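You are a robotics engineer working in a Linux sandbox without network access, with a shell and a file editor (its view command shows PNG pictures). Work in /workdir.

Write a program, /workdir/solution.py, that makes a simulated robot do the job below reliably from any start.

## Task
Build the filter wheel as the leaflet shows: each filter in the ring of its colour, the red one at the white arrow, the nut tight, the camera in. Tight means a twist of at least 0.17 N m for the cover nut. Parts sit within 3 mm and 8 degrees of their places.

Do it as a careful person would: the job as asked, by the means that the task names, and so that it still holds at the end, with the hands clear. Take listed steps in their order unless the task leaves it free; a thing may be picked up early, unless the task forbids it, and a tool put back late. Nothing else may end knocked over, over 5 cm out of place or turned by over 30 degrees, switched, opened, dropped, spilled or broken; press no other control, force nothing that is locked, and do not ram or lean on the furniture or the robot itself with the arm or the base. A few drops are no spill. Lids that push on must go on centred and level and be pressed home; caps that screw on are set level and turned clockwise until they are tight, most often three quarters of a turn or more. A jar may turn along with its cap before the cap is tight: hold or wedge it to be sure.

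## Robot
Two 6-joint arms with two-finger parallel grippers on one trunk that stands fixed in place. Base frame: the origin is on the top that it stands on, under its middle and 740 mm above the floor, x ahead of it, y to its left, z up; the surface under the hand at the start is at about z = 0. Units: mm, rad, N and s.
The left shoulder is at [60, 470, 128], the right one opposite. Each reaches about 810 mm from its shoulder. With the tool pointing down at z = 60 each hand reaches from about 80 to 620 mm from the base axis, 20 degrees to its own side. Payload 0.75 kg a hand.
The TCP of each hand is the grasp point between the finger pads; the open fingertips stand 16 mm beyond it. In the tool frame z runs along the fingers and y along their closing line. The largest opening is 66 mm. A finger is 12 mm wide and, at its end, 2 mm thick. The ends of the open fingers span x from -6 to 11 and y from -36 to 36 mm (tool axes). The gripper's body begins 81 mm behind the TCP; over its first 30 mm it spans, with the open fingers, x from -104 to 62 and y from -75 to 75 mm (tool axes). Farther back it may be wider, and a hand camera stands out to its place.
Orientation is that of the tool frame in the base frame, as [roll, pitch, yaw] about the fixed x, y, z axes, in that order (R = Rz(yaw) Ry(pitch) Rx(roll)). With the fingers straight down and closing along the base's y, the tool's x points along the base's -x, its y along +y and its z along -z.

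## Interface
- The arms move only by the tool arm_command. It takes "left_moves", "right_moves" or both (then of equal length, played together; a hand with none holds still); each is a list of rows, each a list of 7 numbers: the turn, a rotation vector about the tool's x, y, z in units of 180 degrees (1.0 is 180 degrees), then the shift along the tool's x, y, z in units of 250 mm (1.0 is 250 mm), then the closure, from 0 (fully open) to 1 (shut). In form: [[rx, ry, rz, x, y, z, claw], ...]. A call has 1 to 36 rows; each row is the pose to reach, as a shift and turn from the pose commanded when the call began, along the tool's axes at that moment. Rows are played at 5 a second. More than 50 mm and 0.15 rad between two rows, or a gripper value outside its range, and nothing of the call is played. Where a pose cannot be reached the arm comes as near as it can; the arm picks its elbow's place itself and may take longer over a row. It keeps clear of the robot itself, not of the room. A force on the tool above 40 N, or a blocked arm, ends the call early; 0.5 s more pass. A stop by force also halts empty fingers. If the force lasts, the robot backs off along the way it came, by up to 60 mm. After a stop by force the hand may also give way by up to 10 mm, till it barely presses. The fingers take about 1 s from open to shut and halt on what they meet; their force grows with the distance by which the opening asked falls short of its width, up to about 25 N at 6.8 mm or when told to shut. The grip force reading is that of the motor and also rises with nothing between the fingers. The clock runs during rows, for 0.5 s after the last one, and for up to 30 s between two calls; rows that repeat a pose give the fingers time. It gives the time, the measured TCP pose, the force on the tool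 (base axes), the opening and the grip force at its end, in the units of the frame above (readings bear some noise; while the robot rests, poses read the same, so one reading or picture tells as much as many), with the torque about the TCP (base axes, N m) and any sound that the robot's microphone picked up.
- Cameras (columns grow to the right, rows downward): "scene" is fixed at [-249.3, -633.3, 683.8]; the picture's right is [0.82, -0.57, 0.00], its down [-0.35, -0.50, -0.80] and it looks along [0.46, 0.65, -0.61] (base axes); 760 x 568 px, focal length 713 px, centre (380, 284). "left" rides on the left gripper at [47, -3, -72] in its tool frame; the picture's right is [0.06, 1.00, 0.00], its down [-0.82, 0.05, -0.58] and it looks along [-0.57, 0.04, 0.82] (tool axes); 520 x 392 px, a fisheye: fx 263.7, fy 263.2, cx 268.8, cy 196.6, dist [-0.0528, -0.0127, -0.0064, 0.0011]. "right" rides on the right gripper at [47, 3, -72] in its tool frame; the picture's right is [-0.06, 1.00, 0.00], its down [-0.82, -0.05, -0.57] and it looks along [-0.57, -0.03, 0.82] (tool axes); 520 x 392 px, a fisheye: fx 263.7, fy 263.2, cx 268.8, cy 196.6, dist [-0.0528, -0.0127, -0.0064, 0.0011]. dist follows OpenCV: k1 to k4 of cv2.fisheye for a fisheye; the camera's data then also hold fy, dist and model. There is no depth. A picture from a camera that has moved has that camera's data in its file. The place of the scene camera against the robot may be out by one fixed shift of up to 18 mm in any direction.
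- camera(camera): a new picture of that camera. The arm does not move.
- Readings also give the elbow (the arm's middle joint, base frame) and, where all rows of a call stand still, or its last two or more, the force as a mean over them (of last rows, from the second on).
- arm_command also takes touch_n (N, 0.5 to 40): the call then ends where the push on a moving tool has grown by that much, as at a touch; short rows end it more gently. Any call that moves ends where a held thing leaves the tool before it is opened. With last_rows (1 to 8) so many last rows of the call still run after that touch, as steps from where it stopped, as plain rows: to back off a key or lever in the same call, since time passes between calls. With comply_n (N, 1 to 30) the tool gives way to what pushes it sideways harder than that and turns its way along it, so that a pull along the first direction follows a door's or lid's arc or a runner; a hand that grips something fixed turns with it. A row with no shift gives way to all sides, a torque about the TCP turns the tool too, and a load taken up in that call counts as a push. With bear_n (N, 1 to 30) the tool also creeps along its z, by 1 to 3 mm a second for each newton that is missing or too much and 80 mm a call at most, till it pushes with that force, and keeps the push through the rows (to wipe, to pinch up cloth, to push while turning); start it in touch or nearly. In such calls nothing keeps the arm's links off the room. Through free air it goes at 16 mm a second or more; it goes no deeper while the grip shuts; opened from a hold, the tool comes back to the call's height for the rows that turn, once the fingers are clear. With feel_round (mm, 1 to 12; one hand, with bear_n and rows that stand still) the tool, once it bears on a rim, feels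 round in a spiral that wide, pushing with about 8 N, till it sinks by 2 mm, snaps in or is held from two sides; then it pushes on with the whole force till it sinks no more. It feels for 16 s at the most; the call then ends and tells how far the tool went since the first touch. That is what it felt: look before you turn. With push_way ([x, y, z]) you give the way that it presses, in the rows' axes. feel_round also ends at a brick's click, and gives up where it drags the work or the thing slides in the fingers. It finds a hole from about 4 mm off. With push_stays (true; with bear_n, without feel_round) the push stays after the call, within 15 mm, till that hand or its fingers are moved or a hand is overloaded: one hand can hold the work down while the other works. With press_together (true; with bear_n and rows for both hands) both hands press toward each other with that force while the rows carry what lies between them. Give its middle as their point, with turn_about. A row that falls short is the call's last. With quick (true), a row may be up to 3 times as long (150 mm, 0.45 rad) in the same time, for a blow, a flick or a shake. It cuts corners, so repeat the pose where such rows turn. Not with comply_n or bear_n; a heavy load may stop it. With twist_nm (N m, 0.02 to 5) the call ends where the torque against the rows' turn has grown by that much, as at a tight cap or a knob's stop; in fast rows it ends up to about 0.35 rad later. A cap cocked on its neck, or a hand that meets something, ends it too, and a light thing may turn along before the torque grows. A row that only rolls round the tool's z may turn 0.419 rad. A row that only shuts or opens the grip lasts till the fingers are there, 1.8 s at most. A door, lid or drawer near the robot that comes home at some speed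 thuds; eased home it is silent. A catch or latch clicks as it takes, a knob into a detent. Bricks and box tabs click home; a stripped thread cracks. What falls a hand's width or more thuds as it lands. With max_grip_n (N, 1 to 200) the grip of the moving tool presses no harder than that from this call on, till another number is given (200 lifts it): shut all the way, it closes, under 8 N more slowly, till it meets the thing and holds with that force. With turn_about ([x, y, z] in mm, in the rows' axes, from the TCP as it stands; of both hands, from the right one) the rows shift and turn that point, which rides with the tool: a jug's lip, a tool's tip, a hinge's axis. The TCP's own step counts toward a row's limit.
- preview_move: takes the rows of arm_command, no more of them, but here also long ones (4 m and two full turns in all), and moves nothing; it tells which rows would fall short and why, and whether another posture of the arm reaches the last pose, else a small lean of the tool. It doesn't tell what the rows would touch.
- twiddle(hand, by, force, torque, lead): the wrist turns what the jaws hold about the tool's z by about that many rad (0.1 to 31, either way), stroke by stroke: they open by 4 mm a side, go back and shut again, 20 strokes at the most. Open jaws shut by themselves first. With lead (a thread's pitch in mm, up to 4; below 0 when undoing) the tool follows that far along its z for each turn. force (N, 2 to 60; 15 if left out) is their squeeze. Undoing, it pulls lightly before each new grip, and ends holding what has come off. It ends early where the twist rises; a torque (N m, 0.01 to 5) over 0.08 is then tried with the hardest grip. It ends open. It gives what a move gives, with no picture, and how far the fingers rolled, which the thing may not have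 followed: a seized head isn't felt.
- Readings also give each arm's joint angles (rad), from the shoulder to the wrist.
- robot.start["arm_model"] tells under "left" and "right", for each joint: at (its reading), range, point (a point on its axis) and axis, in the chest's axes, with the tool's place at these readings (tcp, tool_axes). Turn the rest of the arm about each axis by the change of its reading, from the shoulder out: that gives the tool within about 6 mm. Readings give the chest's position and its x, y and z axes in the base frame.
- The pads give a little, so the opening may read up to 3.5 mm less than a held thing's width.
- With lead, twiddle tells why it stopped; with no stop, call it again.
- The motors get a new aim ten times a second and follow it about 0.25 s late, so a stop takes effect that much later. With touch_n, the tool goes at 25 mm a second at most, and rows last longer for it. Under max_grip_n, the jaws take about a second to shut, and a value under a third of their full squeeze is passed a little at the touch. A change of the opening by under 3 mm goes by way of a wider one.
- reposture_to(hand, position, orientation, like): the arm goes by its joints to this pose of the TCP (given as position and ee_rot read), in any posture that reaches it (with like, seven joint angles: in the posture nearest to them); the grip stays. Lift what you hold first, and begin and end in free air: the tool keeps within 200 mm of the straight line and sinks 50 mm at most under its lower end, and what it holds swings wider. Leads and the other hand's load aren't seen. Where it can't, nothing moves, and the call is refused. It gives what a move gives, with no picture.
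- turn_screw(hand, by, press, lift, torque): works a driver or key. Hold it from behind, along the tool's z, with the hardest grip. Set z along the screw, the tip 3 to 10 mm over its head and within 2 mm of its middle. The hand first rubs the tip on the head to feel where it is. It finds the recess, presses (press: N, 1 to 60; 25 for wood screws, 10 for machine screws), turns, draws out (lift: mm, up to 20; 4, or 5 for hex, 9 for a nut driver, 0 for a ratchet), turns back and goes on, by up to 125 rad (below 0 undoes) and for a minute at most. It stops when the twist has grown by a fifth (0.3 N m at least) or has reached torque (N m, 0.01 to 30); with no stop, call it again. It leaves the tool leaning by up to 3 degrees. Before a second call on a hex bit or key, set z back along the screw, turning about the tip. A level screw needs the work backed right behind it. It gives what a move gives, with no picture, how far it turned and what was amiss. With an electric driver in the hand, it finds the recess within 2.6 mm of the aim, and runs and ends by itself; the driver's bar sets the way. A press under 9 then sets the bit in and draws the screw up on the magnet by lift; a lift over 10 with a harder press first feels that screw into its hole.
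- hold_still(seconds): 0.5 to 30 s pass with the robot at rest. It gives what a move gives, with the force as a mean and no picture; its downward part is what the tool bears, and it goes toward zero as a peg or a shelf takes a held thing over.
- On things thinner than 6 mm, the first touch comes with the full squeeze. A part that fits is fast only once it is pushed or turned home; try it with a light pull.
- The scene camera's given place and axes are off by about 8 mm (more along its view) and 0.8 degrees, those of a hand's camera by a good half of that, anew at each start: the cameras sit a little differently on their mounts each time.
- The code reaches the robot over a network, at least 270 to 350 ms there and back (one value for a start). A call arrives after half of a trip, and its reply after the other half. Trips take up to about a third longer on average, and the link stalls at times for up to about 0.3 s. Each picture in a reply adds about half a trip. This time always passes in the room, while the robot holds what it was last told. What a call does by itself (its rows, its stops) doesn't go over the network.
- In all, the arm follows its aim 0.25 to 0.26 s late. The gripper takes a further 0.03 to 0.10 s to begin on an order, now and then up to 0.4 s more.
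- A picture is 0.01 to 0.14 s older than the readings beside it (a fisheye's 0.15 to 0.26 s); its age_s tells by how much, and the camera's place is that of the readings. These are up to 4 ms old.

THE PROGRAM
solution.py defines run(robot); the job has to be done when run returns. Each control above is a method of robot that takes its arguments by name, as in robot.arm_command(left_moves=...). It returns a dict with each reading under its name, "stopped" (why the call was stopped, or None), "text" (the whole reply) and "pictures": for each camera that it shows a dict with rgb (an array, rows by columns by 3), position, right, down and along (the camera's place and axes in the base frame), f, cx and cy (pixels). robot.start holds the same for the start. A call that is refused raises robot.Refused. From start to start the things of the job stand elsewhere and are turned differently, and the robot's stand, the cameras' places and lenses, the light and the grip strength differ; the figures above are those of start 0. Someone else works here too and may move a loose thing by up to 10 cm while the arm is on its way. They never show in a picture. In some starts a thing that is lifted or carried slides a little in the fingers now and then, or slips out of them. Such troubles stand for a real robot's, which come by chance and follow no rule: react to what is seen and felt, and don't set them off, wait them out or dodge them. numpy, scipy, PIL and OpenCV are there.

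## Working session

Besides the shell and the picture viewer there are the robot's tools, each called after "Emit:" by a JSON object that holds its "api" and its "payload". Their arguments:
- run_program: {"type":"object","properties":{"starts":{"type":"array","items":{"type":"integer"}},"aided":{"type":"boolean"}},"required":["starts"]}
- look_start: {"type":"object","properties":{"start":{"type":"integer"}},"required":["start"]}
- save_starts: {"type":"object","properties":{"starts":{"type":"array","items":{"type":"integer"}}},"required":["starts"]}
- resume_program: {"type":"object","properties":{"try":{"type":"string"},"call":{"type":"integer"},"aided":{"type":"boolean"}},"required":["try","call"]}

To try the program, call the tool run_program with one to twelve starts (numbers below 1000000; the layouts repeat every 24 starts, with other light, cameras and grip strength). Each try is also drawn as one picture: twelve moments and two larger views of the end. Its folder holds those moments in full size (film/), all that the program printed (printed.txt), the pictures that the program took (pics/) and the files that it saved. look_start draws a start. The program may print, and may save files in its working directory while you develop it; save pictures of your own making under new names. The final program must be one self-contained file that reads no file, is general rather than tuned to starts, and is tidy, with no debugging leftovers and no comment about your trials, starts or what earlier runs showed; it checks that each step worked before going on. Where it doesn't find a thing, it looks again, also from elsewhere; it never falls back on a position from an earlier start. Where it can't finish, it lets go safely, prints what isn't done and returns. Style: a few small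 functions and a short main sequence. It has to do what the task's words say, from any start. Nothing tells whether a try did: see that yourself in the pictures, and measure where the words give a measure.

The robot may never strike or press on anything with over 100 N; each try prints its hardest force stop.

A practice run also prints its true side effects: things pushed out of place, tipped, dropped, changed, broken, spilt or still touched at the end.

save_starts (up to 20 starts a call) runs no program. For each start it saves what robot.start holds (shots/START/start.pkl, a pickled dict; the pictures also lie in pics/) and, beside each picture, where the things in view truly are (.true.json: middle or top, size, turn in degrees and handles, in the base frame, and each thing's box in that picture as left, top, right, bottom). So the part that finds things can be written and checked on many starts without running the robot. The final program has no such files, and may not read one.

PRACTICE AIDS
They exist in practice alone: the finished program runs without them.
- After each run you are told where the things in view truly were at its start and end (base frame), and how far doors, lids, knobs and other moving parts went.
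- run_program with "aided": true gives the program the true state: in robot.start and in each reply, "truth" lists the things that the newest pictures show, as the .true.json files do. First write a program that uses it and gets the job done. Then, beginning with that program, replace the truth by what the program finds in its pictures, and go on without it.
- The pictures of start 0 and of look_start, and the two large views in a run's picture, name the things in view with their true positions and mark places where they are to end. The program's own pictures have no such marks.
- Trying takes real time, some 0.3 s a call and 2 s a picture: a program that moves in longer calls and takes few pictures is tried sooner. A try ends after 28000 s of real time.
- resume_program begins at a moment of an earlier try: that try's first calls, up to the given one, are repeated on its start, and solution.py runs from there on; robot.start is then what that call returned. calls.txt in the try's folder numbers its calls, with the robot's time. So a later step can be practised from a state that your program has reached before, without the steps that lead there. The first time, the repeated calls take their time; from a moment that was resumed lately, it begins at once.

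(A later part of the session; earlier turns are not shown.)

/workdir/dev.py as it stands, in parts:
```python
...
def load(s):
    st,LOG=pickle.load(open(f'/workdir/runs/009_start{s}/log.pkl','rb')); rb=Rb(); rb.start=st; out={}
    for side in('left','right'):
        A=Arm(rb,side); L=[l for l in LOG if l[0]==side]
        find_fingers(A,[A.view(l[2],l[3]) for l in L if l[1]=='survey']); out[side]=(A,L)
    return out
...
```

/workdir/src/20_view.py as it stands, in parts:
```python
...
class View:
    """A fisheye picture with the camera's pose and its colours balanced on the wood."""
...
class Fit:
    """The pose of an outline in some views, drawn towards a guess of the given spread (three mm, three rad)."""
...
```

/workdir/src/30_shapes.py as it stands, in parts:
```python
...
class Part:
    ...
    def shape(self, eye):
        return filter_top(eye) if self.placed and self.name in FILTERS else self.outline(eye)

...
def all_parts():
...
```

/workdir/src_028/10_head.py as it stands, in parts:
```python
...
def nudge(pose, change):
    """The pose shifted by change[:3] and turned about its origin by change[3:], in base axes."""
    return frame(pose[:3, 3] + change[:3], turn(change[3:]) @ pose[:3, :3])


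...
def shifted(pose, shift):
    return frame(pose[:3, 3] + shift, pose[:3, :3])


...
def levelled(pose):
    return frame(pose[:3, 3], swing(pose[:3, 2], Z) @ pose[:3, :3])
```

```bash
cd /workdir && for s in 10 11 16 22; do echo == $s; grep -E "DROPPED|TROUBLE|UNSEATED|find |no clear" runs/029_start$s/log.txt | cut -c1-220; done
```

```text
== 10
  77  197 find disc [289.1 174.8  12.5] 0.80 err [ 3.2 -0.9  1. ] tilt 0.7/0 2 | err [ 2.9 -1.1  1.6] tilt 0.4/0 | err [ 3.3 -0.6  1.4] tilt 0.5/0
  92  227 DROPPED disc [272.9  47.4  91.1] ([272.0, 51.0, 36.0], -77.0, 0, [25.0, 46.0])
  92  227 TROUBLE dropped on purpose
 102  248 find disc [272.4  48.   12. ] 0.66 err [ 0.1 -0.2  1.9] tilt 1.5/0 1 | err [-0.3 -0.7  1.3] tilt 0.6/0
 106  266 find disc [274.3  47.4  28.9] 0.79 err [-0.2 -0.2  0.4] tilt 0.5/0 1 | err [-0.4 -0.2  1.1] tilt 0.4/0
 135  326 find disc [204.7 195.7  11.8] 0.76 err [3.7 2.6 5.1] tilt 0.4/0 2 | err [3.5 2.2 5.2] tilt 0.5/0 | err [3.9 3.  5.1] tilt 0.3/0
 173  403 find purple [438.2 351.6  11.4] 0.85 err [ 5.1 -2.6 -3.5] tilt 0.8/0 2 | err [ 4.8 -3.1 -1.9] tilt 0.7/0 | err [ 5.  -2.3 -3.1] tilt 3.1/0
 192  435 DROPPED purple [301.3 120.6  91.3] ([296.0, 125.0, 15.0], -70.0, 0, [9.0, 22.0])
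 192  435 TROUBLE dropped on purpose
 206  468 find purple [300.9 121.7  15.2] 0.80 err [ 1.3 -0.4  2.1] tilt 0.9/0 4 | err [-1.5  0.4  7.7] tilt 0.9/0 | err [ 1.9 -1.1  0.6] tilt 2.1/0 | err [ 1.9 -0.2  1.2] tilt 0.8/0 | err [-2.8  1.6 10. ] tilt 0.4/0
 245  535 find blue [258.5 283.6  17.4] 0.80 err [4.2 0.6 2.2] tilt 0.1/0 2 | err [3.7 0.3 2.8] tilt 1.7/0 | err [4.3 1.  3. ] tilt 2.3/0
 260  560 DROPPED blue [289.6  92.2  68. ] ([286.0, 96.0, 15.0], -76.0, 0, [9.0, 22.0])
 260  560 TROUBLE dropped on purpose
 274  591 find blue [289.2  92.4  15.2] 0.81 err [-0.  -0.2  4.2] tilt 1.7/0 4 | err [ 0.6 -0.4  2.4] tilt 4.7/0 | err [-0.3  0.2  9.1] tilt 1.5/0 | err [ 0.9 -0.   1.3] tilt 4.2/0 | err [-2.6  0.  11.4] tilt 1.4/0
 313  660 find green [325.5 286.   14. ] 0.80 err [4.2 0.2 0.1] tilt 2.4/0 2 | err [ 4.5 -0.  -1.7] tilt 4.9/0 | err [ 5.2 -0.2 -1.6] tilt 2.1/0
 328  685 DROPPED green [313.9 113.   68. ] ([310.0, 118.0, 15.0], -126.0, 0, [9.0, 22.0])
 328  685 TROUBLE dropped on purpose
 343  716 find green [313.2 113.8  15.2] 0.74 err [ 1.2 -0.3 -0.9] tilt 3.2/0 4 | err [1.  0.5 8.9] tilt 7.2/0 | err [ 0.6 -0.5  0.6] tilt 4.3/0 | err [1.5 0.1 1.2] tilt 2.7/0 | err [2.6 2.1 9.5] tilt 5.9/0
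 377  777 find yellow [ 95.  207.6  12.9] 0.77 err [ 3.8  3.5 -0.1] tilt 2.0/0 2 | err [2.1 3.6 4.4] tilt 0.7/0 | err [3.6 5.8 5.5] tilt 3.5/0
 395  805 DROPPED yellow [132.6 153.   88.3] ([123.0, 156.0, 6.0], -144.0, 0, [0.0, 13.0])
 395  805 TROUBLE dropped on purpose
 409  838 find yellow [132.  153.7  15.2] 0.75 err [1.  2.9 1.3] tilt 3.8/0 2 | err [1.1 2.5 3.5] tilt 1.7/0 | err [2.3 3.3 3.4] tilt 5.4/0
 447  902 find red [212.8 405.8   5.4] 0.78 err [6.1 2.5 1.6] tilt 3.7/0 2 | err [5.9 1.6 3.4] tilt 1.5/0 | err [5.7 3.1 4.3] tilt 7.5/0
 465  931 DROPPED red [227.9   4.9  49.6] ([225.0, 9.0, 27.0], 0.0, 17, [15.0, 39.0])
 465  931 TROUBLE dropped on purpose
 479  965 find red [227.7   5.   15.2] 0.56 err [-0.9  1.2  2.3] tilt 19.3/17 4 | err [0.1 1.6 3.4] tilt 24.0/17 | err [ -4.4   0.3 -12.9] tilt 15.6/17 | err [-0.8  1.1  1.6] tilt 15.1/17 | err [  1.   -5.8 -11.7] tilt 8
 527 1054 find cover [ 261.3 -172.1   17. ] 0.88 err [-12.9  -1.1  -0.2] tilt 0.6/0 2 | err [-12.8  -1.1  -0.3] tilt 0.6/0 | err [-13.2  -1.1  -0.4] tilt 0.5/0
 544 1082 DROPPED cover [264.9 -37.4  90.7] ([271.0, -35.0, 52.0], -89.0, 23, [5.0, 99.0])
 544 1082 TROUBLE dropped on purpose
 554 1104 find cover [265.2 -38.1  17.6] 0.16 err [ -8.7   4.7 -21.9] tilt 4.9/23 0
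 578 1162 find cover [265.3 -33.   34.1] 0.77 err [-11.2  -1.2   0.5] tilt 23.2/23 0
 582 1172 find cover [263.7 -36.6  44.7] 0.82 err [-10.6  -1.2   0.4] tilt 23.3/23 1 | err [-12.8   8.5   3.9] tilt 5.6/23
 616 1234 find cover [ 210.1 -203.5   17.1] 0.84 err [-14.2   0.4  -2.2] tilt 0.8/0 2 | err [-14.    0.3  -2.4] tilt 0.7/0 | err [-14.4   0.6  -2.4] tilt 0.5/0
 665 1315 find nut [ 188.9 -331.2   16.8] 0.86 err [-4.7 -0.2 -0.2] tilt 0.7/0 2 | err [-4.4 -0.2 -1. ] tilt 0.6/0 | err [-5.  -0.1 -1.7] tilt 1.6/0 | err [ 89.7 -75.6   0.4] tilt 85.1/0
 679 1340 DROPPED nut [ 218.  -209.8   54.1] ([216.0, -206.0, 17.0], 152.0, 0, [9.0, 24.0])
 679 1340 TROUBLE dropped on purpose
 693 1368 find nut [ 219.2 -210.3   18.5] 0.89 err [-3.1 -0.3  2.2] tilt 1.2/0 2 | err [-2.6  0.7 -0.2] tilt 0.5/0 | err [-3.4 -0.6 -0.3] tilt 2.8/0
 834 1637 find camera [ 318.3 -322.8   40.5] 0.76 err [-5.4 -1.9 -0.2] tilt 0.8/0 2 | err [-5.1 -2.2 -0.9] tilt 1.2/0 | err [-4.9 -1.5 -2. ] tilt 0.5/0
 849 1664 DROPPED camera [255.9 -86.  101.4] ([308.0, -107.0, 28.0], -113.0, 90, [4.0, 52.0])
 849 1664 TROUBLE dropped on purpose
 863 1698 find camera [257.  -87.3  43. ] 0.05 err [-49.6  15.   17. ] tilt 9.7/90 0 | err [-1.2 -0.6 -2.5] tilt 92.3/90 | err [-13.  -12.5  46.4] tilt 12.0/90 | err [-3.3 -0.7  0.5] tilt 91.8/90 | err [-21.3 -18.6  32.2
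 867 1708 find camera [ 315.4 -112.3   23.3] 0.59 err [-3.6 -1.1 -0.2] tilt 94.3/90 3 | err [-2.8 -1.5 -0.2] tilt 91.4/90 | err [-7.9 -7.8 22.4] tilt 101.3/90 | err [-3.5 -1.6 -2.4] tilt 92.7/90
 895 1765 find camera [ 210.4 -304.6   41.7] 0.76 err [-3.1 -1.7 -0. ] tilt 0.5/0 2 | err [-3.2 -2.2 -0.9] tilt 0.7/0 | err [-2.4 -1.5 -2.4] tilt 0.7/0
== 11
  77  196 find disc [277.3 229.2  12.8] 0.85 err [-0.2 -0.8  1.1] tilt 0.3/0 2 | err [-0.1 -0.8  1.1] tilt 0.3/0 | err [-0.4 -1.   0.7] tilt 0.2/0
  98  233 DROPPED disc [262.5 100.5  88.6] ([269.0, 102.0, 36.0], -77.0, 0, [25.0, 46.0])
  98  233 TROUBLE dropped on purpose
 108  254 find disc [263.1 100.8  12. ] 0.71 err [-1.7  0.   1.6] tilt 0.6/0 1 | err [-1.8 -0.3  1.3] tilt 0.4/0
 112  272 find disc [261.8 102.9  28.8] 0.79 err [-1.4  0.3  1.6] tilt 0.3/0 1 | err [-1.2  0.3  1.4] tilt 0.3/0
 142  338 find disc [287.3 250.6  12.6] 0.87 err [-1.4 -0.   0. ] tilt 0.3/0 2 | err [-1.4 -0.1  0.1] tilt 0.3/0 | err [-1.6  0.   0.2] tilt 0.3/0
 196  432 find purple [235.2 522.9   8.8] 0.84 err [0.9 0.5 5.1] tilt 2.5/0 2 | err [0.9 0.2 5.6] tilt 2.7/0 | err [1.5 1.4 4.9] tilt 15.1/0
 218  467 DROPPED purple [242.9 194.6  48.9] ([247.0, 193.0, 15.0], -2.0, 0, [9.0, 22.0])
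 218  467 TROUBLE dropped on purpose
 232  496 find purple [243.3 195.   15.2] 0.83 err [ 1.9 -0.2  2.6] tilt 1.7/0 4 | err [-1.3  1.5  9.9] tilt 1.5/0 | err [ 1.8 -0.   3.2] tilt 1.0/0 | err [ 1.1 -0.4  3.1] tilt 0.3/0 | err [-3.4  1.4 12. ] tilt 1.1/0
 278  571 find blue [242.3 339.9   9.7] 0.84 err [0.  0.5 1.9] tilt 1.3/0 2 | err [0.4 0.6 1.3] tilt 1.0/0 | err [-0.3  0.4  1.9] tilt 1.4/0
 295  599 DROPPED blue [282.4 148.3  68.9] ([288.0, 149.0, 15.0], -76.0, 0, [9.0, 22.0])
 295  599 TROUBLE dropped on purpose
 309  630 find blue [282.4 148.6  15.2] 0.88 err [-0.4 -0.5  1.6] tilt 2.0/0 4 | err [ 0.1 -0.8  1.1] tilt 7.3/0 | err [-1.1 -0.3  8.5] tilt 3.0/0 | err [-0.  -0.6 -0.1] tilt 3.9/0 | err [-3.2 -0.8  9.1] tilt 2.8/0
 339  689 find green [434.5 350.5   6.2] 0.85 err [0.8 0.2 1.1] tilt 3.0/0 2 | err [1.2 0.3 0.4] tilt 5.7/0 | err [-0.1  0.1  2.3] tilt 1.1/0
 359  720 DROPPED green [247.7 187.4 109.4] ([253.0, 186.0, 15.0], 7.0, 0, [9.0, 22.0])
 359  720 TROUBLE dropped on purpose
 373  749 find green [247.9 187.8  15.2] 0.78 err [0.4 0.2 1. ] tilt 1.3/0 4 | err [0.3 0.9 8.5] tilt 3.4/0 | err [ 0.2 -0.3  0.5] tilt 4.7/0 | err [1.8 2.6 9.8] tilt 3.0/0 | err [0.4 0.7 1.5] tilt 2.2/0
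 416  822 find yellow [183.6 298.    7.2] 0.83 err [0.2 0.6 0.7] tilt 1.6/0 2 | err [0.3 0.5 0.8] tilt 1.3/0 | err [0.1 0.5 0.2] tilt 0.8/0
 438  855 DROPPED yellow [198.6 234.5  86.5] ([206.0, 235.0, 15.0], -100.0, 0, [9.0, 22.0])
 438  855 TROUBLE dropped on purpose
 452  886 find yellow [199.1 234.9  15.2] 0.79 err [-1.2  0.3 -0.5] tilt 3.7/0 2 | err [-0.8  0.1  0.9] tilt 3.3/0 | err [-0.8  0.7 -0.3] tilt 5.9/0
 491  952 find red [203.4 410.4  16.8] 0.85 err [-1.7  0.4 -2. ] tilt 3.4/0 2 | err [-2.   0.3 -2.1] tilt 1.4/0 | err [-1.3  0.6 -2.8] tilt 7.3/0
 518  994 DROPPED red [219.3  57.3  66.5] ([223.0, 59.0, 27.0], -125.0, 12, [17.0, 37.0])
 518  994 TROUBLE dropped on purpose
 532 1025 find red [219.2  57.1  15.2] 0.72 err [-0.   0.4  1.6] tilt 11.8/12 4 | err [-0.2  0.3  1.8] tilt 11.4/12 | err [ -0.4   7.2 -10.8] tilt 27.5/12 | err [ 0.1 -0.   1.2] tilt 12.3/12 | err [  2.1  -9.9 -10.4] til
 570 1094 find cover [ 165.2 -133.3   16. ] 0.81 err [ 4.4  3.5 -0.7] tilt 0.4/0 2 | err [ 4.5  3.5 -0.9] tilt 0.4/0 | err [ 4.2  3.7 -0.8] tilt 0.5/0
 592 1127 DROPPED cover [228.3   2.7  88.1] ([239.0, -10.0, 51.0], -142.0, 25, [-5.0, 108.0])
 592 1127 TROUBLE dropped on purpose
 602 1150 find cover [228.3   3.2  17.6] 0.11 err [ -1.8  12.8 -25.3] tilt 8.0/25 0
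 643 1230 TROUBLE the cover part is nowhere to be seen
 656 1268 find housing [259.5  61.4  15.3] 0.42 err [ 0.3 -1.5  0.6] tilt 1.0/0 0
 696 1342 TROUBLE the housing part is nowhere to be seen
 710 1381 find housing [259.5  61.1  15.9] 0.47 err [ 1.  -0.6  0. ] tilt 0.4/0 0
 750 1455 TROUBLE the housing part is nowhere to be seen
 763 1490 find housing [260.4  62.2  14.6] 0.43 err [-1.  -1.6  0.8] tilt 0.6/0 0
 803 1563 TROUBLE the housing part is nowhere to be seen
 817 1604 find housing [258.8  62.7  15.6] 0.34 err [ 1.3 -2.5 -0.1] tilt 0.1/0 0
 857 1677 TROUBLE the housing part is nowhere to be seen
 869 1711 find housing [260.4  62.   15.3] 0.38 err [-0.1 -1.8  1.7] tilt 1.5/0 0
 909 1784 TROUBLE the housing part is nowhere to be seen
 921 1816 find housing [259.8  60.7  16.4] 0.36 err [-0.1 -0.2 -0.7] tilt 0.2/0 0
 962 1893 TROUBLE the housing part is nowhere to be seen
 975 1930 find housing [260.   61.4  16.1] 0.37 err [ 0.4  2.  -0.7] tilt 3.8/0 0
1015 2003 TROUBLE the housing part is nowhere to be seen
== 16
  77  193 find disc [291.3 127.7  10.7] 0.80 err [-0.2  0.6  0.4] tilt 0.3/0 2 | err [-0.1  0.6  0.3] tilt 0.3/0 | err [-0.2  0.5  0.2] tilt 0.3/0
  97  229 DROPPED disc [276.1   0.4  91.7] ([270.0, 1.0, 36.0], -77.0, 0, [25.0, 46.0])
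  97  229 TROUBLE dropped on purpose
 107  251 find disc [276.   -0.1  12. ] 0.76 err [-0.7 -0.3  1.3] tilt 0.2/0 1 | err [-0.9  0.1  0.9] tilt 0.5/0
 112  273 find disc [276.    1.   28.4] 0.73 err [-1.   0.3  1.2] tilt 0.4/0 2 | err [-0.9  0.3  1.1] tilt 0.4/0 | err [-0.9 -0.1  0.4] tilt 0.4/0
 143  334 find disc [300.6 150.2  12.1] 0.78 err [-0.4  0.8  1.3] tilt 0.4/0 2 | err [-0.3  0.9  1.6] tilt 0.3/0 | err [-0.6  0.7  1.3] tilt 0.3/0
 203  433 find purple [467.1 275.6  11.9] 0.79 err [-1.   0.6  0.8] tilt 0.5/0 2 | err [-1.5  0.2  2.7] tilt 1.7/0 | err [-1.4  0.8  1.7] tilt 1.3/0
 225  467 DROPPED purple [300.3  54.4 130.3] ([294.0, 53.0, 15.0], 60.0, 0, [9.0, 22.0])
 225  467 TROUBLE dropped on purpose
 239  500 find purple [300.4  54.2  15.2] 0.78 err [-1.3  1.   2.6] tilt 0.7/0 4 | err [-1.2  0.8  2.2] tilt 0.8/0 | err [-4.5  2.2  8.9] tilt 1.1/0 | err [-0.1  1.   1.1] tilt 1.0/0 | err [-3.3  2.4  6.9] tilt 0.4/0
 275  561 find blue [269.  252.6  13. ] 0.80 err [-0.8  0.7  1.1] tilt 1.3/0 2 | err [-1.1  0.7  1.7] tilt 2.9/0 | err [-0.5  0.7  0.9] tilt 0.5/0
 292  590 DROPPED blue [296.6  51.5  50. ] ([291.0, 50.0, 15.0], 21.0, 0, [9.0, 22.0])
 292  590 TROUBLE dropped on purpose
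 306  624 find blue [296.2  51.5  15.2] 0.69 err [-1.2 -0.   2.3] tilt 2.5/0 4 | err [-0.9  0.2  1.1] tilt 2.3/0 | err [-2.2  0.5  7.3] tilt 6.5/0 | err [-1.3 -0.5 -0.2] tilt 1.2/0 | err [-2.4  2.1 10. ] tilt 3.6/0
 350  695 find green [476.9 202.9  13. ] 0.83 err [-0.7  1.1 -0.7] tilt 0.7/0 2 | err [-2.   0.9  1.9] tilt 0.9/0 | err [-2.7  2.3  1.8] tilt 0.9/0
 370  724 no clear way
 376  738 DROPPED green [259.5  89.1 150.8] ([254.0, 89.0, 15.0], 128.0, 0, [9.0, 22.0])
 376  738 TROUBLE dropped on purpose
 390  769 find green [259.4  89.7  15.1] 0.69 err [-1.   0.4  0.4] tilt 3.5/0 2 | err [-0.9  0.5  1.8] tilt 5.2/0 | err [-1.3 -0.6 -0.7] tilt 8.9/0
 428  830 find yellow [198.1 195.4  10.7] 0.77 err [-1.5  0.4 -0.3] tilt 2.1/0 2 | err [-1.8  0.2  0.5] tilt 3.0/0 | err [-1.7  0.8  0.6] tilt 1.3/0
 449  862 DROPPED yellow [215.5 119.   87.6] ([211.0, 118.0, 15.0], -96.0, 0, [9.0, 22.0])
 449  862 TROUBLE dropped on purpose
 463  894 find yellow [215.5 118.6  15.2] 0.73 err [-2.   1.6  0.7] tilt 3.1/0 2 | err [-1.9  1.3  2.2] tilt 1.3/0 | err [-1.8  1.9  0.4] tilt 3.6/0
 483  925 TROUBLE the yellow part is not properly in the fingers
 499  967 find yellow [259.4 -80.1  15.2] 0.71 err [-0.6 -0.5  2.2] tilt 18.7/19 4 | err [ 0.3 -1.2  0.7] tilt 18.3/19 | err [ 4.  -5.4 -6.5] tilt 19.4/19 | err [-0.8  0.1  1.4] tilt 16.9/19 | err [-0.8  8.6 -9.4] tilt 1
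 543 1043 find red [223.6 307.6  13.3] 0.77 err [-0.6  1.8  3.2] tilt 7.2/0 2 | err [-0.3  1.1  1.2] tilt 9.7/0 | err [-0.1  1.6  1.7] tilt 9.2/0
 565 1078 DROPPED red [229.1 -38.8  67. ] ([222.0, -40.0, 27.0], -142.0, 16, [15.0, 39.0])
 565 1078 TROUBLE dropped on purpose
 583 1124 find red [228.8 -39.4  15.2] 0.65 err [-1.2 -0.4  3. ] tilt 17.2/16 4 | err [-1.7  0.   1.5] tilt 15.4/16 | err [-5.   4.  -7.2] tilt 16.1/16 | err [-1.1  0.3  2.3] tilt 17.7/16 | err [  3.9   6.4 -11.5] tilt 1
 631 1211 find cover [ 227.2 -224.9   16.9] 0.89 err [-10.7  -1.8  -1.3] tilt 0.2/0 2 | err [-10.7  -1.7  -1.2] tilt 0.3/0 | err [-10.8  -1.9  -1. ] tilt 0.2/0
 652 1244 DROPPED cover [261.3 -87.8  87.7] ([264.0, -87.0, 52.0], -85.0, 22, [2.0, 101.0])
 652 1244 TROUBLE dropped on purpose
 662 1267 find cover [261.3 -87.8  17.6] 0.38 err [-11.1   2.3  -4.3] tilt 13.9/22 0
 702 1342 TROUBLE the cover part is nowhere to be seen
 708 1359   UNSEATED red False
 708 1359   UNSEATED yellow False
 708 1359   UNSEATED green False
 708 1359   UNSEATED blue False
 708 1359   UNSEATED disc False
 712 1370 find disc [271.4 -40.8  20.9] 0.05 err [-3.3 -4.8  6.1] tilt 8.4/0 0
 754 1464 TROUBLE the disc part is nowhere to be seen
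 797 1555 TROUBLE the disc part is nowhere to be seen
 840 1647 TROUBLE the disc part is nowhere to be seen
 883 1740 TROUBLE the disc part is nowhere to be seen
 926 1833 TROUBLE the disc part is nowhere to be seen
 969 1926 TROUBLE the disc part is nowhere to be seen
== 22
  77  200 find disc [289.5 128.8  11.1] 0.85 err [-0.7 -0.6  1.1] tilt 0.5/0 2 | err [-0.8 -0.6  1. ] tilt 0.7/0 | err [-0.5 -0.7  0.9] tilt 0.5/0
  94  235 DROPPED disc [276.6   2.2  89.9] ([272.0, 1.0, 36.0], -77.0, 0, [25.0, 46.0])
  94  235 TROUBLE dropped on purpose
 104  258 find disc [276.3   2.2  12. ] 0.78 err [-0.9 -0.4  1.4] tilt 0.5/0 0
 108  274 find disc [276.7   2.3  27.8] 0.79 err [-1.3 -0.3  1.5] tilt 0.2/0 1 | err [-1.1 -0.3  1.1] tilt 0.4/0
 139  338 find disc [209.6 150.8  11.2] 0.87 err [-0.4 -0.4  1.3] tilt 0.5/0 2 | err [-0.3 -0.3  1.4] tilt 0.4/0 | err [-0.5 -0.5  1.2] tilt 0.7/0
 189  427 find purple [251.4 368.1   5.9] 0.81 err [-1.4  0.1 -0.1] tilt 11.2/0 2 | err [-1.5 -0.1 -0.7] tilt 10.7/0 | err [-1.4  0.5  1.2] tilt 12.7/0
 209  462 DROPPED purple [260.6  99.   39.4] ([256.0, 98.0, 15.0], -124.0, 0, [9.0, 22.0])
 209  462 TROUBLE dropped on purpose
 223  497 find purple [260.1  99.4  15.2] 0.89 err [-0.5 -0.3  1.3] tilt 1.3/0 4 | err [-0.7 -0.3  1.6] tilt 1.1/0 | err [-3.8  1.1  7.9] tilt 1.3/0 | err [-0.1 -0.3  0.8] tilt 1.5/0 | err [-5.3  2.3 10.5] tilt 0.3/0
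 258  562 find blue [256.6 239.8   9.7] 0.86 err [-1.9  0.5  0.8] tilt 1.0/0 2 | err [-1.7  0.7 -0.2] tilt 1.2/0 | err [-1.4  0.1 -0.2] tilt 0.8/0
 273  589 DROPPED blue [293.4  36.   50.6] ([293.0, 63.0, 15.0], 124.0, 180, [9.0, 22.0])
 273  589 TROUBLE dropped on purpose
 287  625 find blue [292.9  36.4  15.2] 0.10 err [ -6.9 -28.9   2.6] tilt 13.8/180 0 | err [ -72.4 -109.5   -5.2] tilt 1.6/180
 292  643 find blue [227.  -45.4   7.7] 0.51 err [ -71.  -102.5    2.1] tilt 1.6/180 3 | err [ -70.3 -101.3   -2. ] tilt 12.2/180 | err [ -70.9 -102.6    9.1] tilt 19.0/180 | err [ -69.8 -105.9    9.8] tilt 1.0/180 | err
 292  643 TROUBLE there is no room to grip the blue part
 300  666 find blue [228.3 -38.4  15. ] 0.49 err [-69.2 -98.4  -0.2] tilt 32.8/180 3 | err [-68.8 -97.3  -4.7] tilt 13.9/180 | err [ -70.3 -102.4    8.2] tilt 34.7/180 | err [ -70.1 -101.6    8.5] tilt 33.2/180 | err [-1
 300  666 TROUBLE there is no room to grip the blue part
 303  679 no clear way
 310  695 find blue [230.1 -34.3  12.8] 0.54 err [ -69.8 -102.6    3.1] tilt 2.2/180 3 | err [ -69.9 -102.9    9.5] tilt 14.2/180 | err [ -68.8 -100.8   -3.5] tilt 15.0/180 | err [-1.6 -0.9  0.2] tilt 4.8/180 | err [ -65
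 310  695 TROUBLE there is no room to grip the blue part
 318  723 find blue [229.5 -38.5  16.1] 0.45 err [ -70.8 -102.9    3.2] tilt 1.2/180 3 | err [ -71.7 -102.9    7.5] tilt 29.4/180 | err [ -74.8 -104.1   -4.1] tilt 24.8/180 | err [-1.4  0.  -0.5] tilt 5.1/180 | err [ -70
 318  723 TROUBLE there is no room to grip the blue part
 326  751 find blue [228.5 -38.8  16.2] 0.46 err [ -70.3 -102.2    2.7] tilt 1.8/180 2 | err [-1.2 -0.2 -0.4] tilt 3.0/180 | err [-71.3 -98.2  -4.6] tilt 3.0/180 | err [-1.2 -0.4 -0.4] tilt 5.9/180 | err [-67.  -98.9  -2
 326  751 TROUBLE there is no room to grip the blue part
 333  778 find blue [229.1 -38.1  15.6] 0.49 err [ -70.8 -102.5    3. ] tilt 2.4/180 4 | err [ -74.7 -102.4   -4.6] tilt 19.5/180 | err [ -71.7 -102.8    8. ] tilt 31.3/180 | err [ -68.1 -101.2   -3.8] tilt 0.2/180 | err
 333  778 TROUBLE there is no room to grip the blue part
 341  805 find blue [228.6 -38.4  15.9] 0.51 err [ -69.7 -102.2    1.4] tilt 1.5/180 4 | err [ -68.4 -101.6   -0.9] tilt 1.3/180 | err [ -73.1 -105.1    8.8] tilt 4.4/180 | err [ -72.6 -104.2    9.8] tilt 1.1/180 | err [
 341  805 TROUBLE there is no room to grip the blue part
 349  832 find blue [229.7 -38.1  14.4] 0.48 err [ -70.5 -103.4    3. ] tilt 1.9/180 4 | err [ -71.5 -103.2    9.8] tilt 17.6/180 | err [ -68.2 -106.1   -5.3] tilt 20.1/180 | err [-68.2 -99.6  -4.5] tilt 16.9/180 | err [
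 349  832 TROUBLE there is no room to grip the blue part
```

View /workdir/runs/029_start11/film.png

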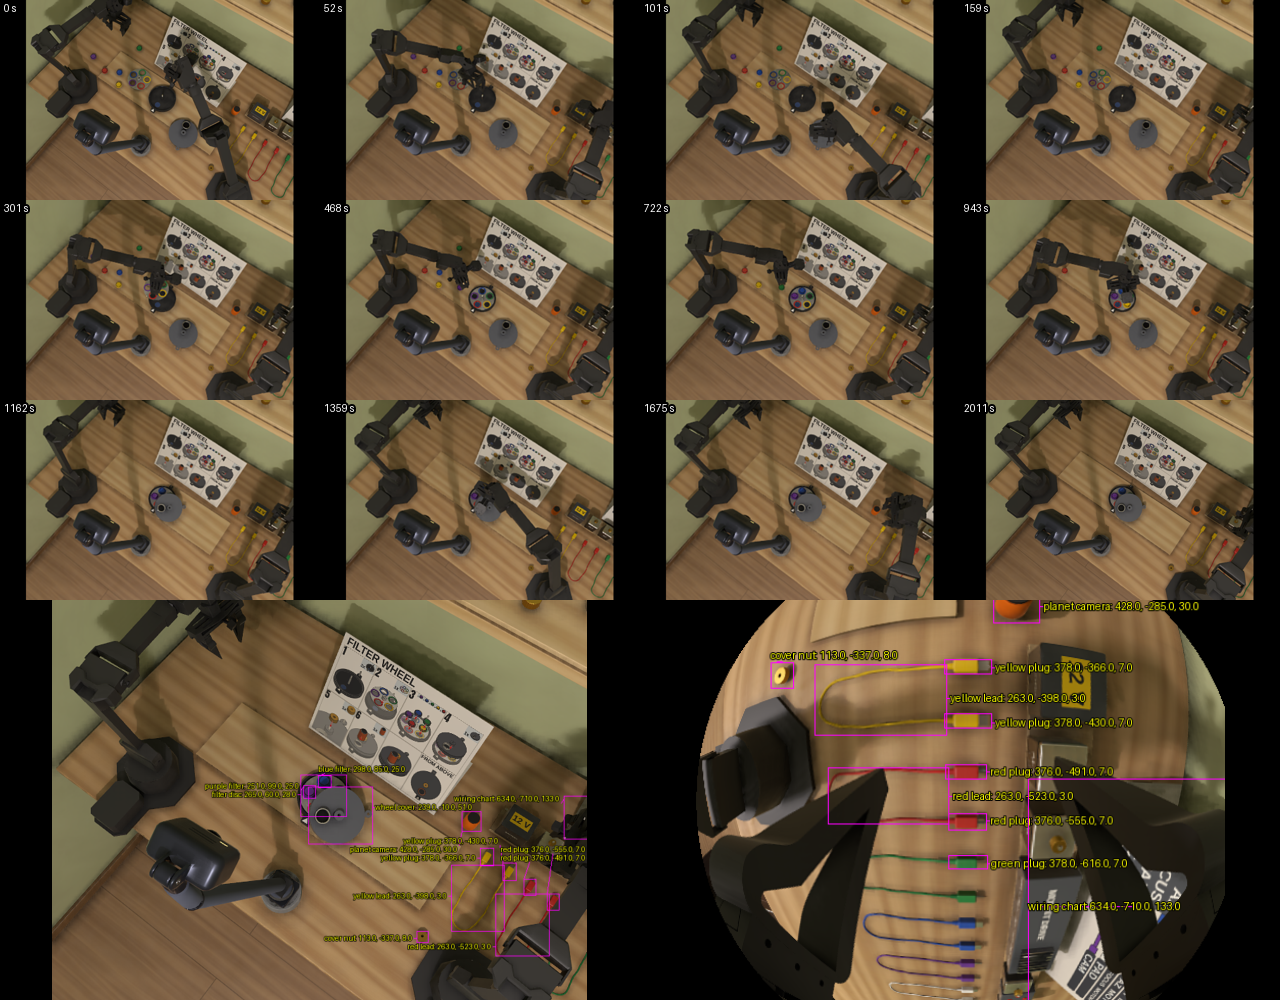

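```bash
cd /workdir && cat dev.py sh.py ed.py; python3 sh.py runs/029_start11,runs/029_start16 find cover 330 600 700; cp v/a.png v/b.png; python3 sh.py runs/029_start22 find blue 200 285 320
```

```text
import glob,pickle,json,sys,time
for f in sorted(glob.glob('/workdir/src/[1-8]*.py')): exec(compile(open(f).read(),f,'exec'))
np.set_printoptions(suppress=True,precision=2,linewidth=180)
def campose(p):
    return frame(p['position'],Rotation.from_matrix(np.array([p['right'],p['down'],p['along']]).T).as_matrix())
def draw(view,items,sc=2,box=None,txt=''):
    im=(255*(view.rgb[...,::-1]/255.)**0.8).astype(np.uint8); im[~view.clear]=im[~view.clear]//2+40
    im=cv2.resize(im,None,fx=sc,fy=sc,interpolation=cv2.INTER_CUBIC); U=[]
    for shape,pose in items:
        u=view.project(carry(pose,shape(carry(inverse(pose),view.pose[:3,3]))[:,:3])); U.append(u)
        for a in u: cv2.circle(im,(int((a[0]+.5)*sc*16),int((a[1]+.5)*sc*16)),12,(255,0,255),-1,cv2.LINE_AA,4)
    if np.isscalar(box):
        c=np.clip(np.median(np.vstack(U),0),[box,box],[520-box,392-box]); box=[c[0]-box,c[1]-box,c[0]+box,c[1]+box]
    if box is not None: box=[int(b*sc) for b in box]; im=im[box[1]:box[3],box[0]:box[2]]
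    im=np.ascontiguousarray(im[::-1,::-1]); cv2.putText(im,txt,(2,12),0,0.42,(0,255,255),1); return im
def grid(ims,cols,fn='v/a.png'):
    h=max(i.shape[0] for i in ims); w=max(i.shape[1] for i in ims); rows=(len(ims)+cols-1)//cols
    M=np.zeros((rows*h,cols*w,3),np.uint8)
    for k,i in enumerate(ims):
        r,c=divmod(k,cols); M[r*h:r*h+i.shape[0],c*w:c*w+i.shape[1]]=i
    cv2.imwrite(fn,M)
class Rb: pass
def truth(s):
    T={}
    for c in ['scene','left','right']:
        for t in json.load(open(f'/workdir/shots/{s%24}/pics/000_{c}.true.json'))['things']: T.setdefault(t['name'],t)
    N={'housing':'wheel housing','disc':'filter disc','cover':'wheel cover','nut':'cover nut','camera':'planet camera',**{c:c+' filter' for c in FILTERS},'leaflet':'filter wheel leaflet'}
    return {k:T.get(n) for k,n in N.items()}
SS=[25,27,28,29,31,36,37,39,40,44,46,47]
NAMES={'housing':'wheel housing','disc':'filter disc','cover':'wheel cover','nut':'cover nut','camera':'planet camera',**{c:c+' filter' for c in FILTERS}}
def load(s):
    st,LOG=pickle.load(open(f'/workdir/runs/009_start{s}/log.pkl','rb')); rb=Rb(); rb.start=st; out={}
    for side in('left','right'):
        A=Arm(rb,side); L=[l for l in LOG if l[0]==side]
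        find_fingers(A,[A.view(l[2],l[3]) for l in L if l[1]=='survey']); out[side]=(A,L)
    return out
def crop(v,c,half,n=130):
    u=v.project(np.array(c,float)); d=np.linalg.norm(v.pose[:3,3]-c); w=int(2*half*264/d)
    im=cv2.getRectSubPix(np.uint8(v.rgb),(w,w),tuple(map(float,u)))[::-1,::-1,::-1]
    return cv2.resize(im,(n,n),interpolation=cv2.INTER_CUBIC)
from dev import *
# usage: sh.py rundir [tags] [names] [box] [from] [to]
P=all_parts(); ims=[]
a=sys.argv+['']*6
for d in a[1].split(','):
  for c,tag,n,pic,pose,clear,fit in pickle.load(open(f'runs/{d}/shots.pkl','rb')):
    if (a[2] and tag not in a[2].split(',')) or (a[3] and n not in a[3].split(',')) or c<int(a[5] or 0) or c>int(a[6] or 99999): continue
    v=View(pic,pose); v.clear=clear; box=int(a[4] or 70)
    ims.append(draw(v,[(P[n].shape,fit[0])] if fit else [],sc=min(3,140/box) if box else 1,box=box if fit and box else None,txt='%d %s %s %.2f'%(c,tag,n,fit[1] if fit else 0)))
print(len(ims)); grid(ims[:20],5 if int(a[4] or 70) else 3)
def sub(p,a,b):
    p='/workdir/src/'+p; s=open(p).read(); assert s.count(a)==1,(p,a,s.count(a)); open(p,'w').write(s.replace(a,b))
def cut(p,a,b,new):
    p='/workdir/src/'+p; s=open(p).read(); i=s.index(a); j=s.index(b,i) if b else len(s); open(p,'w').write(s[:i]+new+s[j:])Traceback (most recent call last):
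  File "/workdir/sh.py", line 6, in <module>
    for c,tag,n,pic,pose,clear,fit in pickle.load(open(f'runs/{d}/shots.pkl','rb')):
                                                  ~~~~^^^^^^^^^^^^^^^^^^^^^^^^^^^^
FileNotFoundError: [Errno 2] No such file or directory: 'runs/runs/029_start11/shots.pkl'
Traceback (most recent call last):
  File "/workdir/sh.py", line 6, in <module>
    for c,tag,n,pic,pose,clear,fit in pickle.load(open(f'runs/{d}/shots.pkl','rb')):
                                                  ~~~~^^^^^^^^^^^^^^^^^^^^^^^^^^^^
FileNotFoundError: [Errno 2] No such file or directory: 'runs/runs/029_start22/shots.pkl'
```

```bash
cd /workdir && export OMP_NUM_THREADS=1; python3 sh.py 029_start11,029_start16 find cover 150 600 700; cp v/a.png v/b.png; python3 sh.py 029_start22 find blue 110 285 312; python3 -c "
import cv2,numpy as np
a=cv2.imread('v/b.png');b=cv2.imread('v/a.png');w=max(a.shape[1],b.shape[1])
cv2.imwrite('v/a.png',np.vstack([np.pad(x,((0,0),(0,w-x.shape[1]),(0,0))) for x in (a,b)]))"
```

```text
6
8
```

View /workdir/v/a.png

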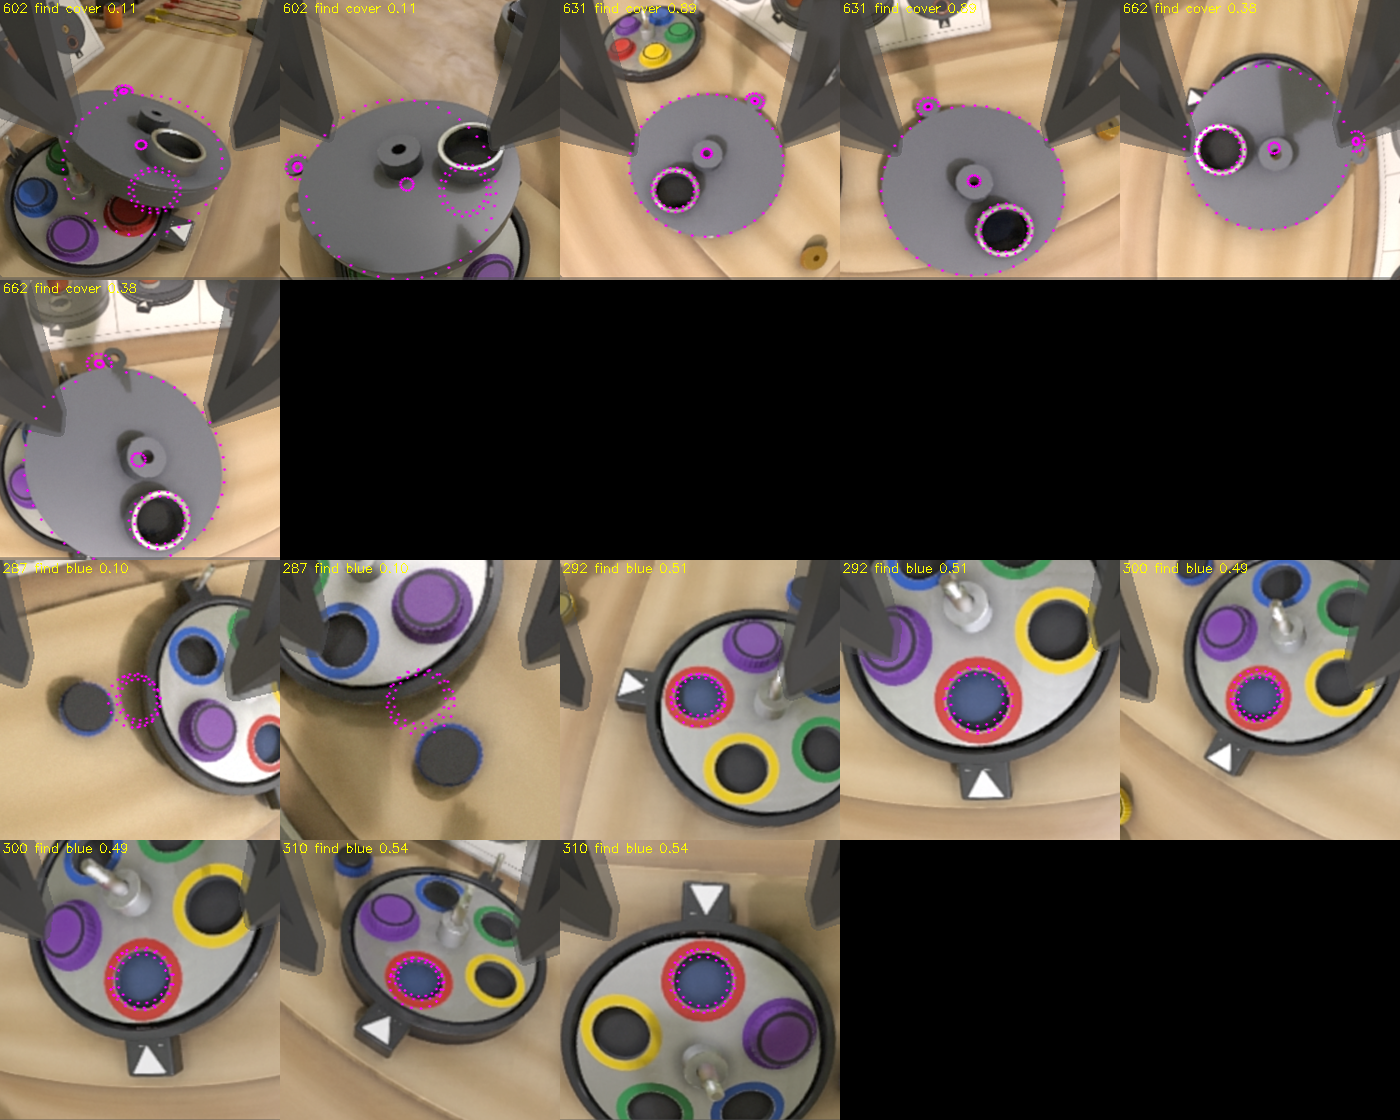

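```bash
cd /workdir && export OMP_NUM_THREADS=1; cat > d9.py <<'E'
from dev import *
P=all_parts()
def views(d,c,n):
    out=[]
    for cc,tag,nn,pic,pose,clear,fit in pickle.load(open(f'runs/{d}/shots.pkl','rb')):
        if cc==c and tag=='find' and nn==n:
            v=View(pic,pose); v.clear=clear; out.append(v); f=fit
    return out,f
if __name__=='__main__':
  for d,c,n,xy in (('029_start11',602,'cover',(228.3,3.2)),('029_start16',662,'cover',(261.3,-87.8)),('029_start10',554,'cover',(265.2,-38.1)),('029_start10',102,'disc',(272.4,48)),('029_start22',104,'disc',(276.3,2.2))):
    V,f=views(d,c,n); part=P[n]; pose=levelled(f[0]); pose[:3,3]=[*xy,9]
    dice=np.random.default_rng(1); t=time.process_time()
    for search in (8,14):
        sc=[Fit(V,part.shape,nudge(shifted(pose,20*Z),dice.normal(0,[10,10,8,.22,.22,.15])),part.spread,search).score for k in range(60)]
        print(d,n,search,np.sort(sc)[::-1][:8],'%.1f'%(time.process_time()-t))
    firsts=[]
    for rep in range(4):
        best=Fit(V,part.shape,shifted(pose,20*Z),part.spread,12)
        for k in range(80):
            best=max(best,Fit(V,part.shape,nudge(best.pose if k%2 else shifted(pose,20*Z),dice.normal(0,[10,10,8,.22,.22,.15])),part.spread,12))
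            if best.score>0.65: break
        firsts.append(k)
    print('   climb',firsts)
E
python3 d9.py
```

```text
029_start11 cover 8 [0.7  0.18 0.17 0.16 0.16 0.16 0.16 0.14] 4.8
029_start11 cover 14 [0.7  0.7  0.7  0.7  0.7  0.4  0.29 0.28] 11.1
   climb [1, 5, 0, 22]
029_start16 cover 8 [0.78 0.77 0.77 0.46 0.46 0.4  0.39 0.39] 4.7
029_start16 cover 14 [0.78 0.78 0.78 0.78 0.78 0.78 0.78 0.77] 11.1
   climb [1, 0, 3, 17]
029_start10 cover 8 [0.73 0.73 0.72 0.72 0.36 0.35 0.34 0.33] 4.4
029_start10 cover 14 [0.74 0.74 0.74 0.73 0.73 0.73 0.73 0.73] 10.1
   climb [0, 0, 0, 0]
029_start10 disc 8 [0.66 0.66 0.66 0.66 0.66 0.66 0.66 0.66] 7.8
029_start10 disc 14 [0.66 0.66 0.66 0.66 0.66 0.66 0.66 0.66] 19.6
   climb [0, 0, 0, 0]
029_start22 disc 8 [0.78 0.78 0.78 0.78 0.78 0.78 0.78 0.78] 8.1
029_start22 disc 14 [0.78 0.78 0.78 0.78 0.78 0.78 0.78 0.78] 20.3
   climb [0, 0, 0, 0]
```

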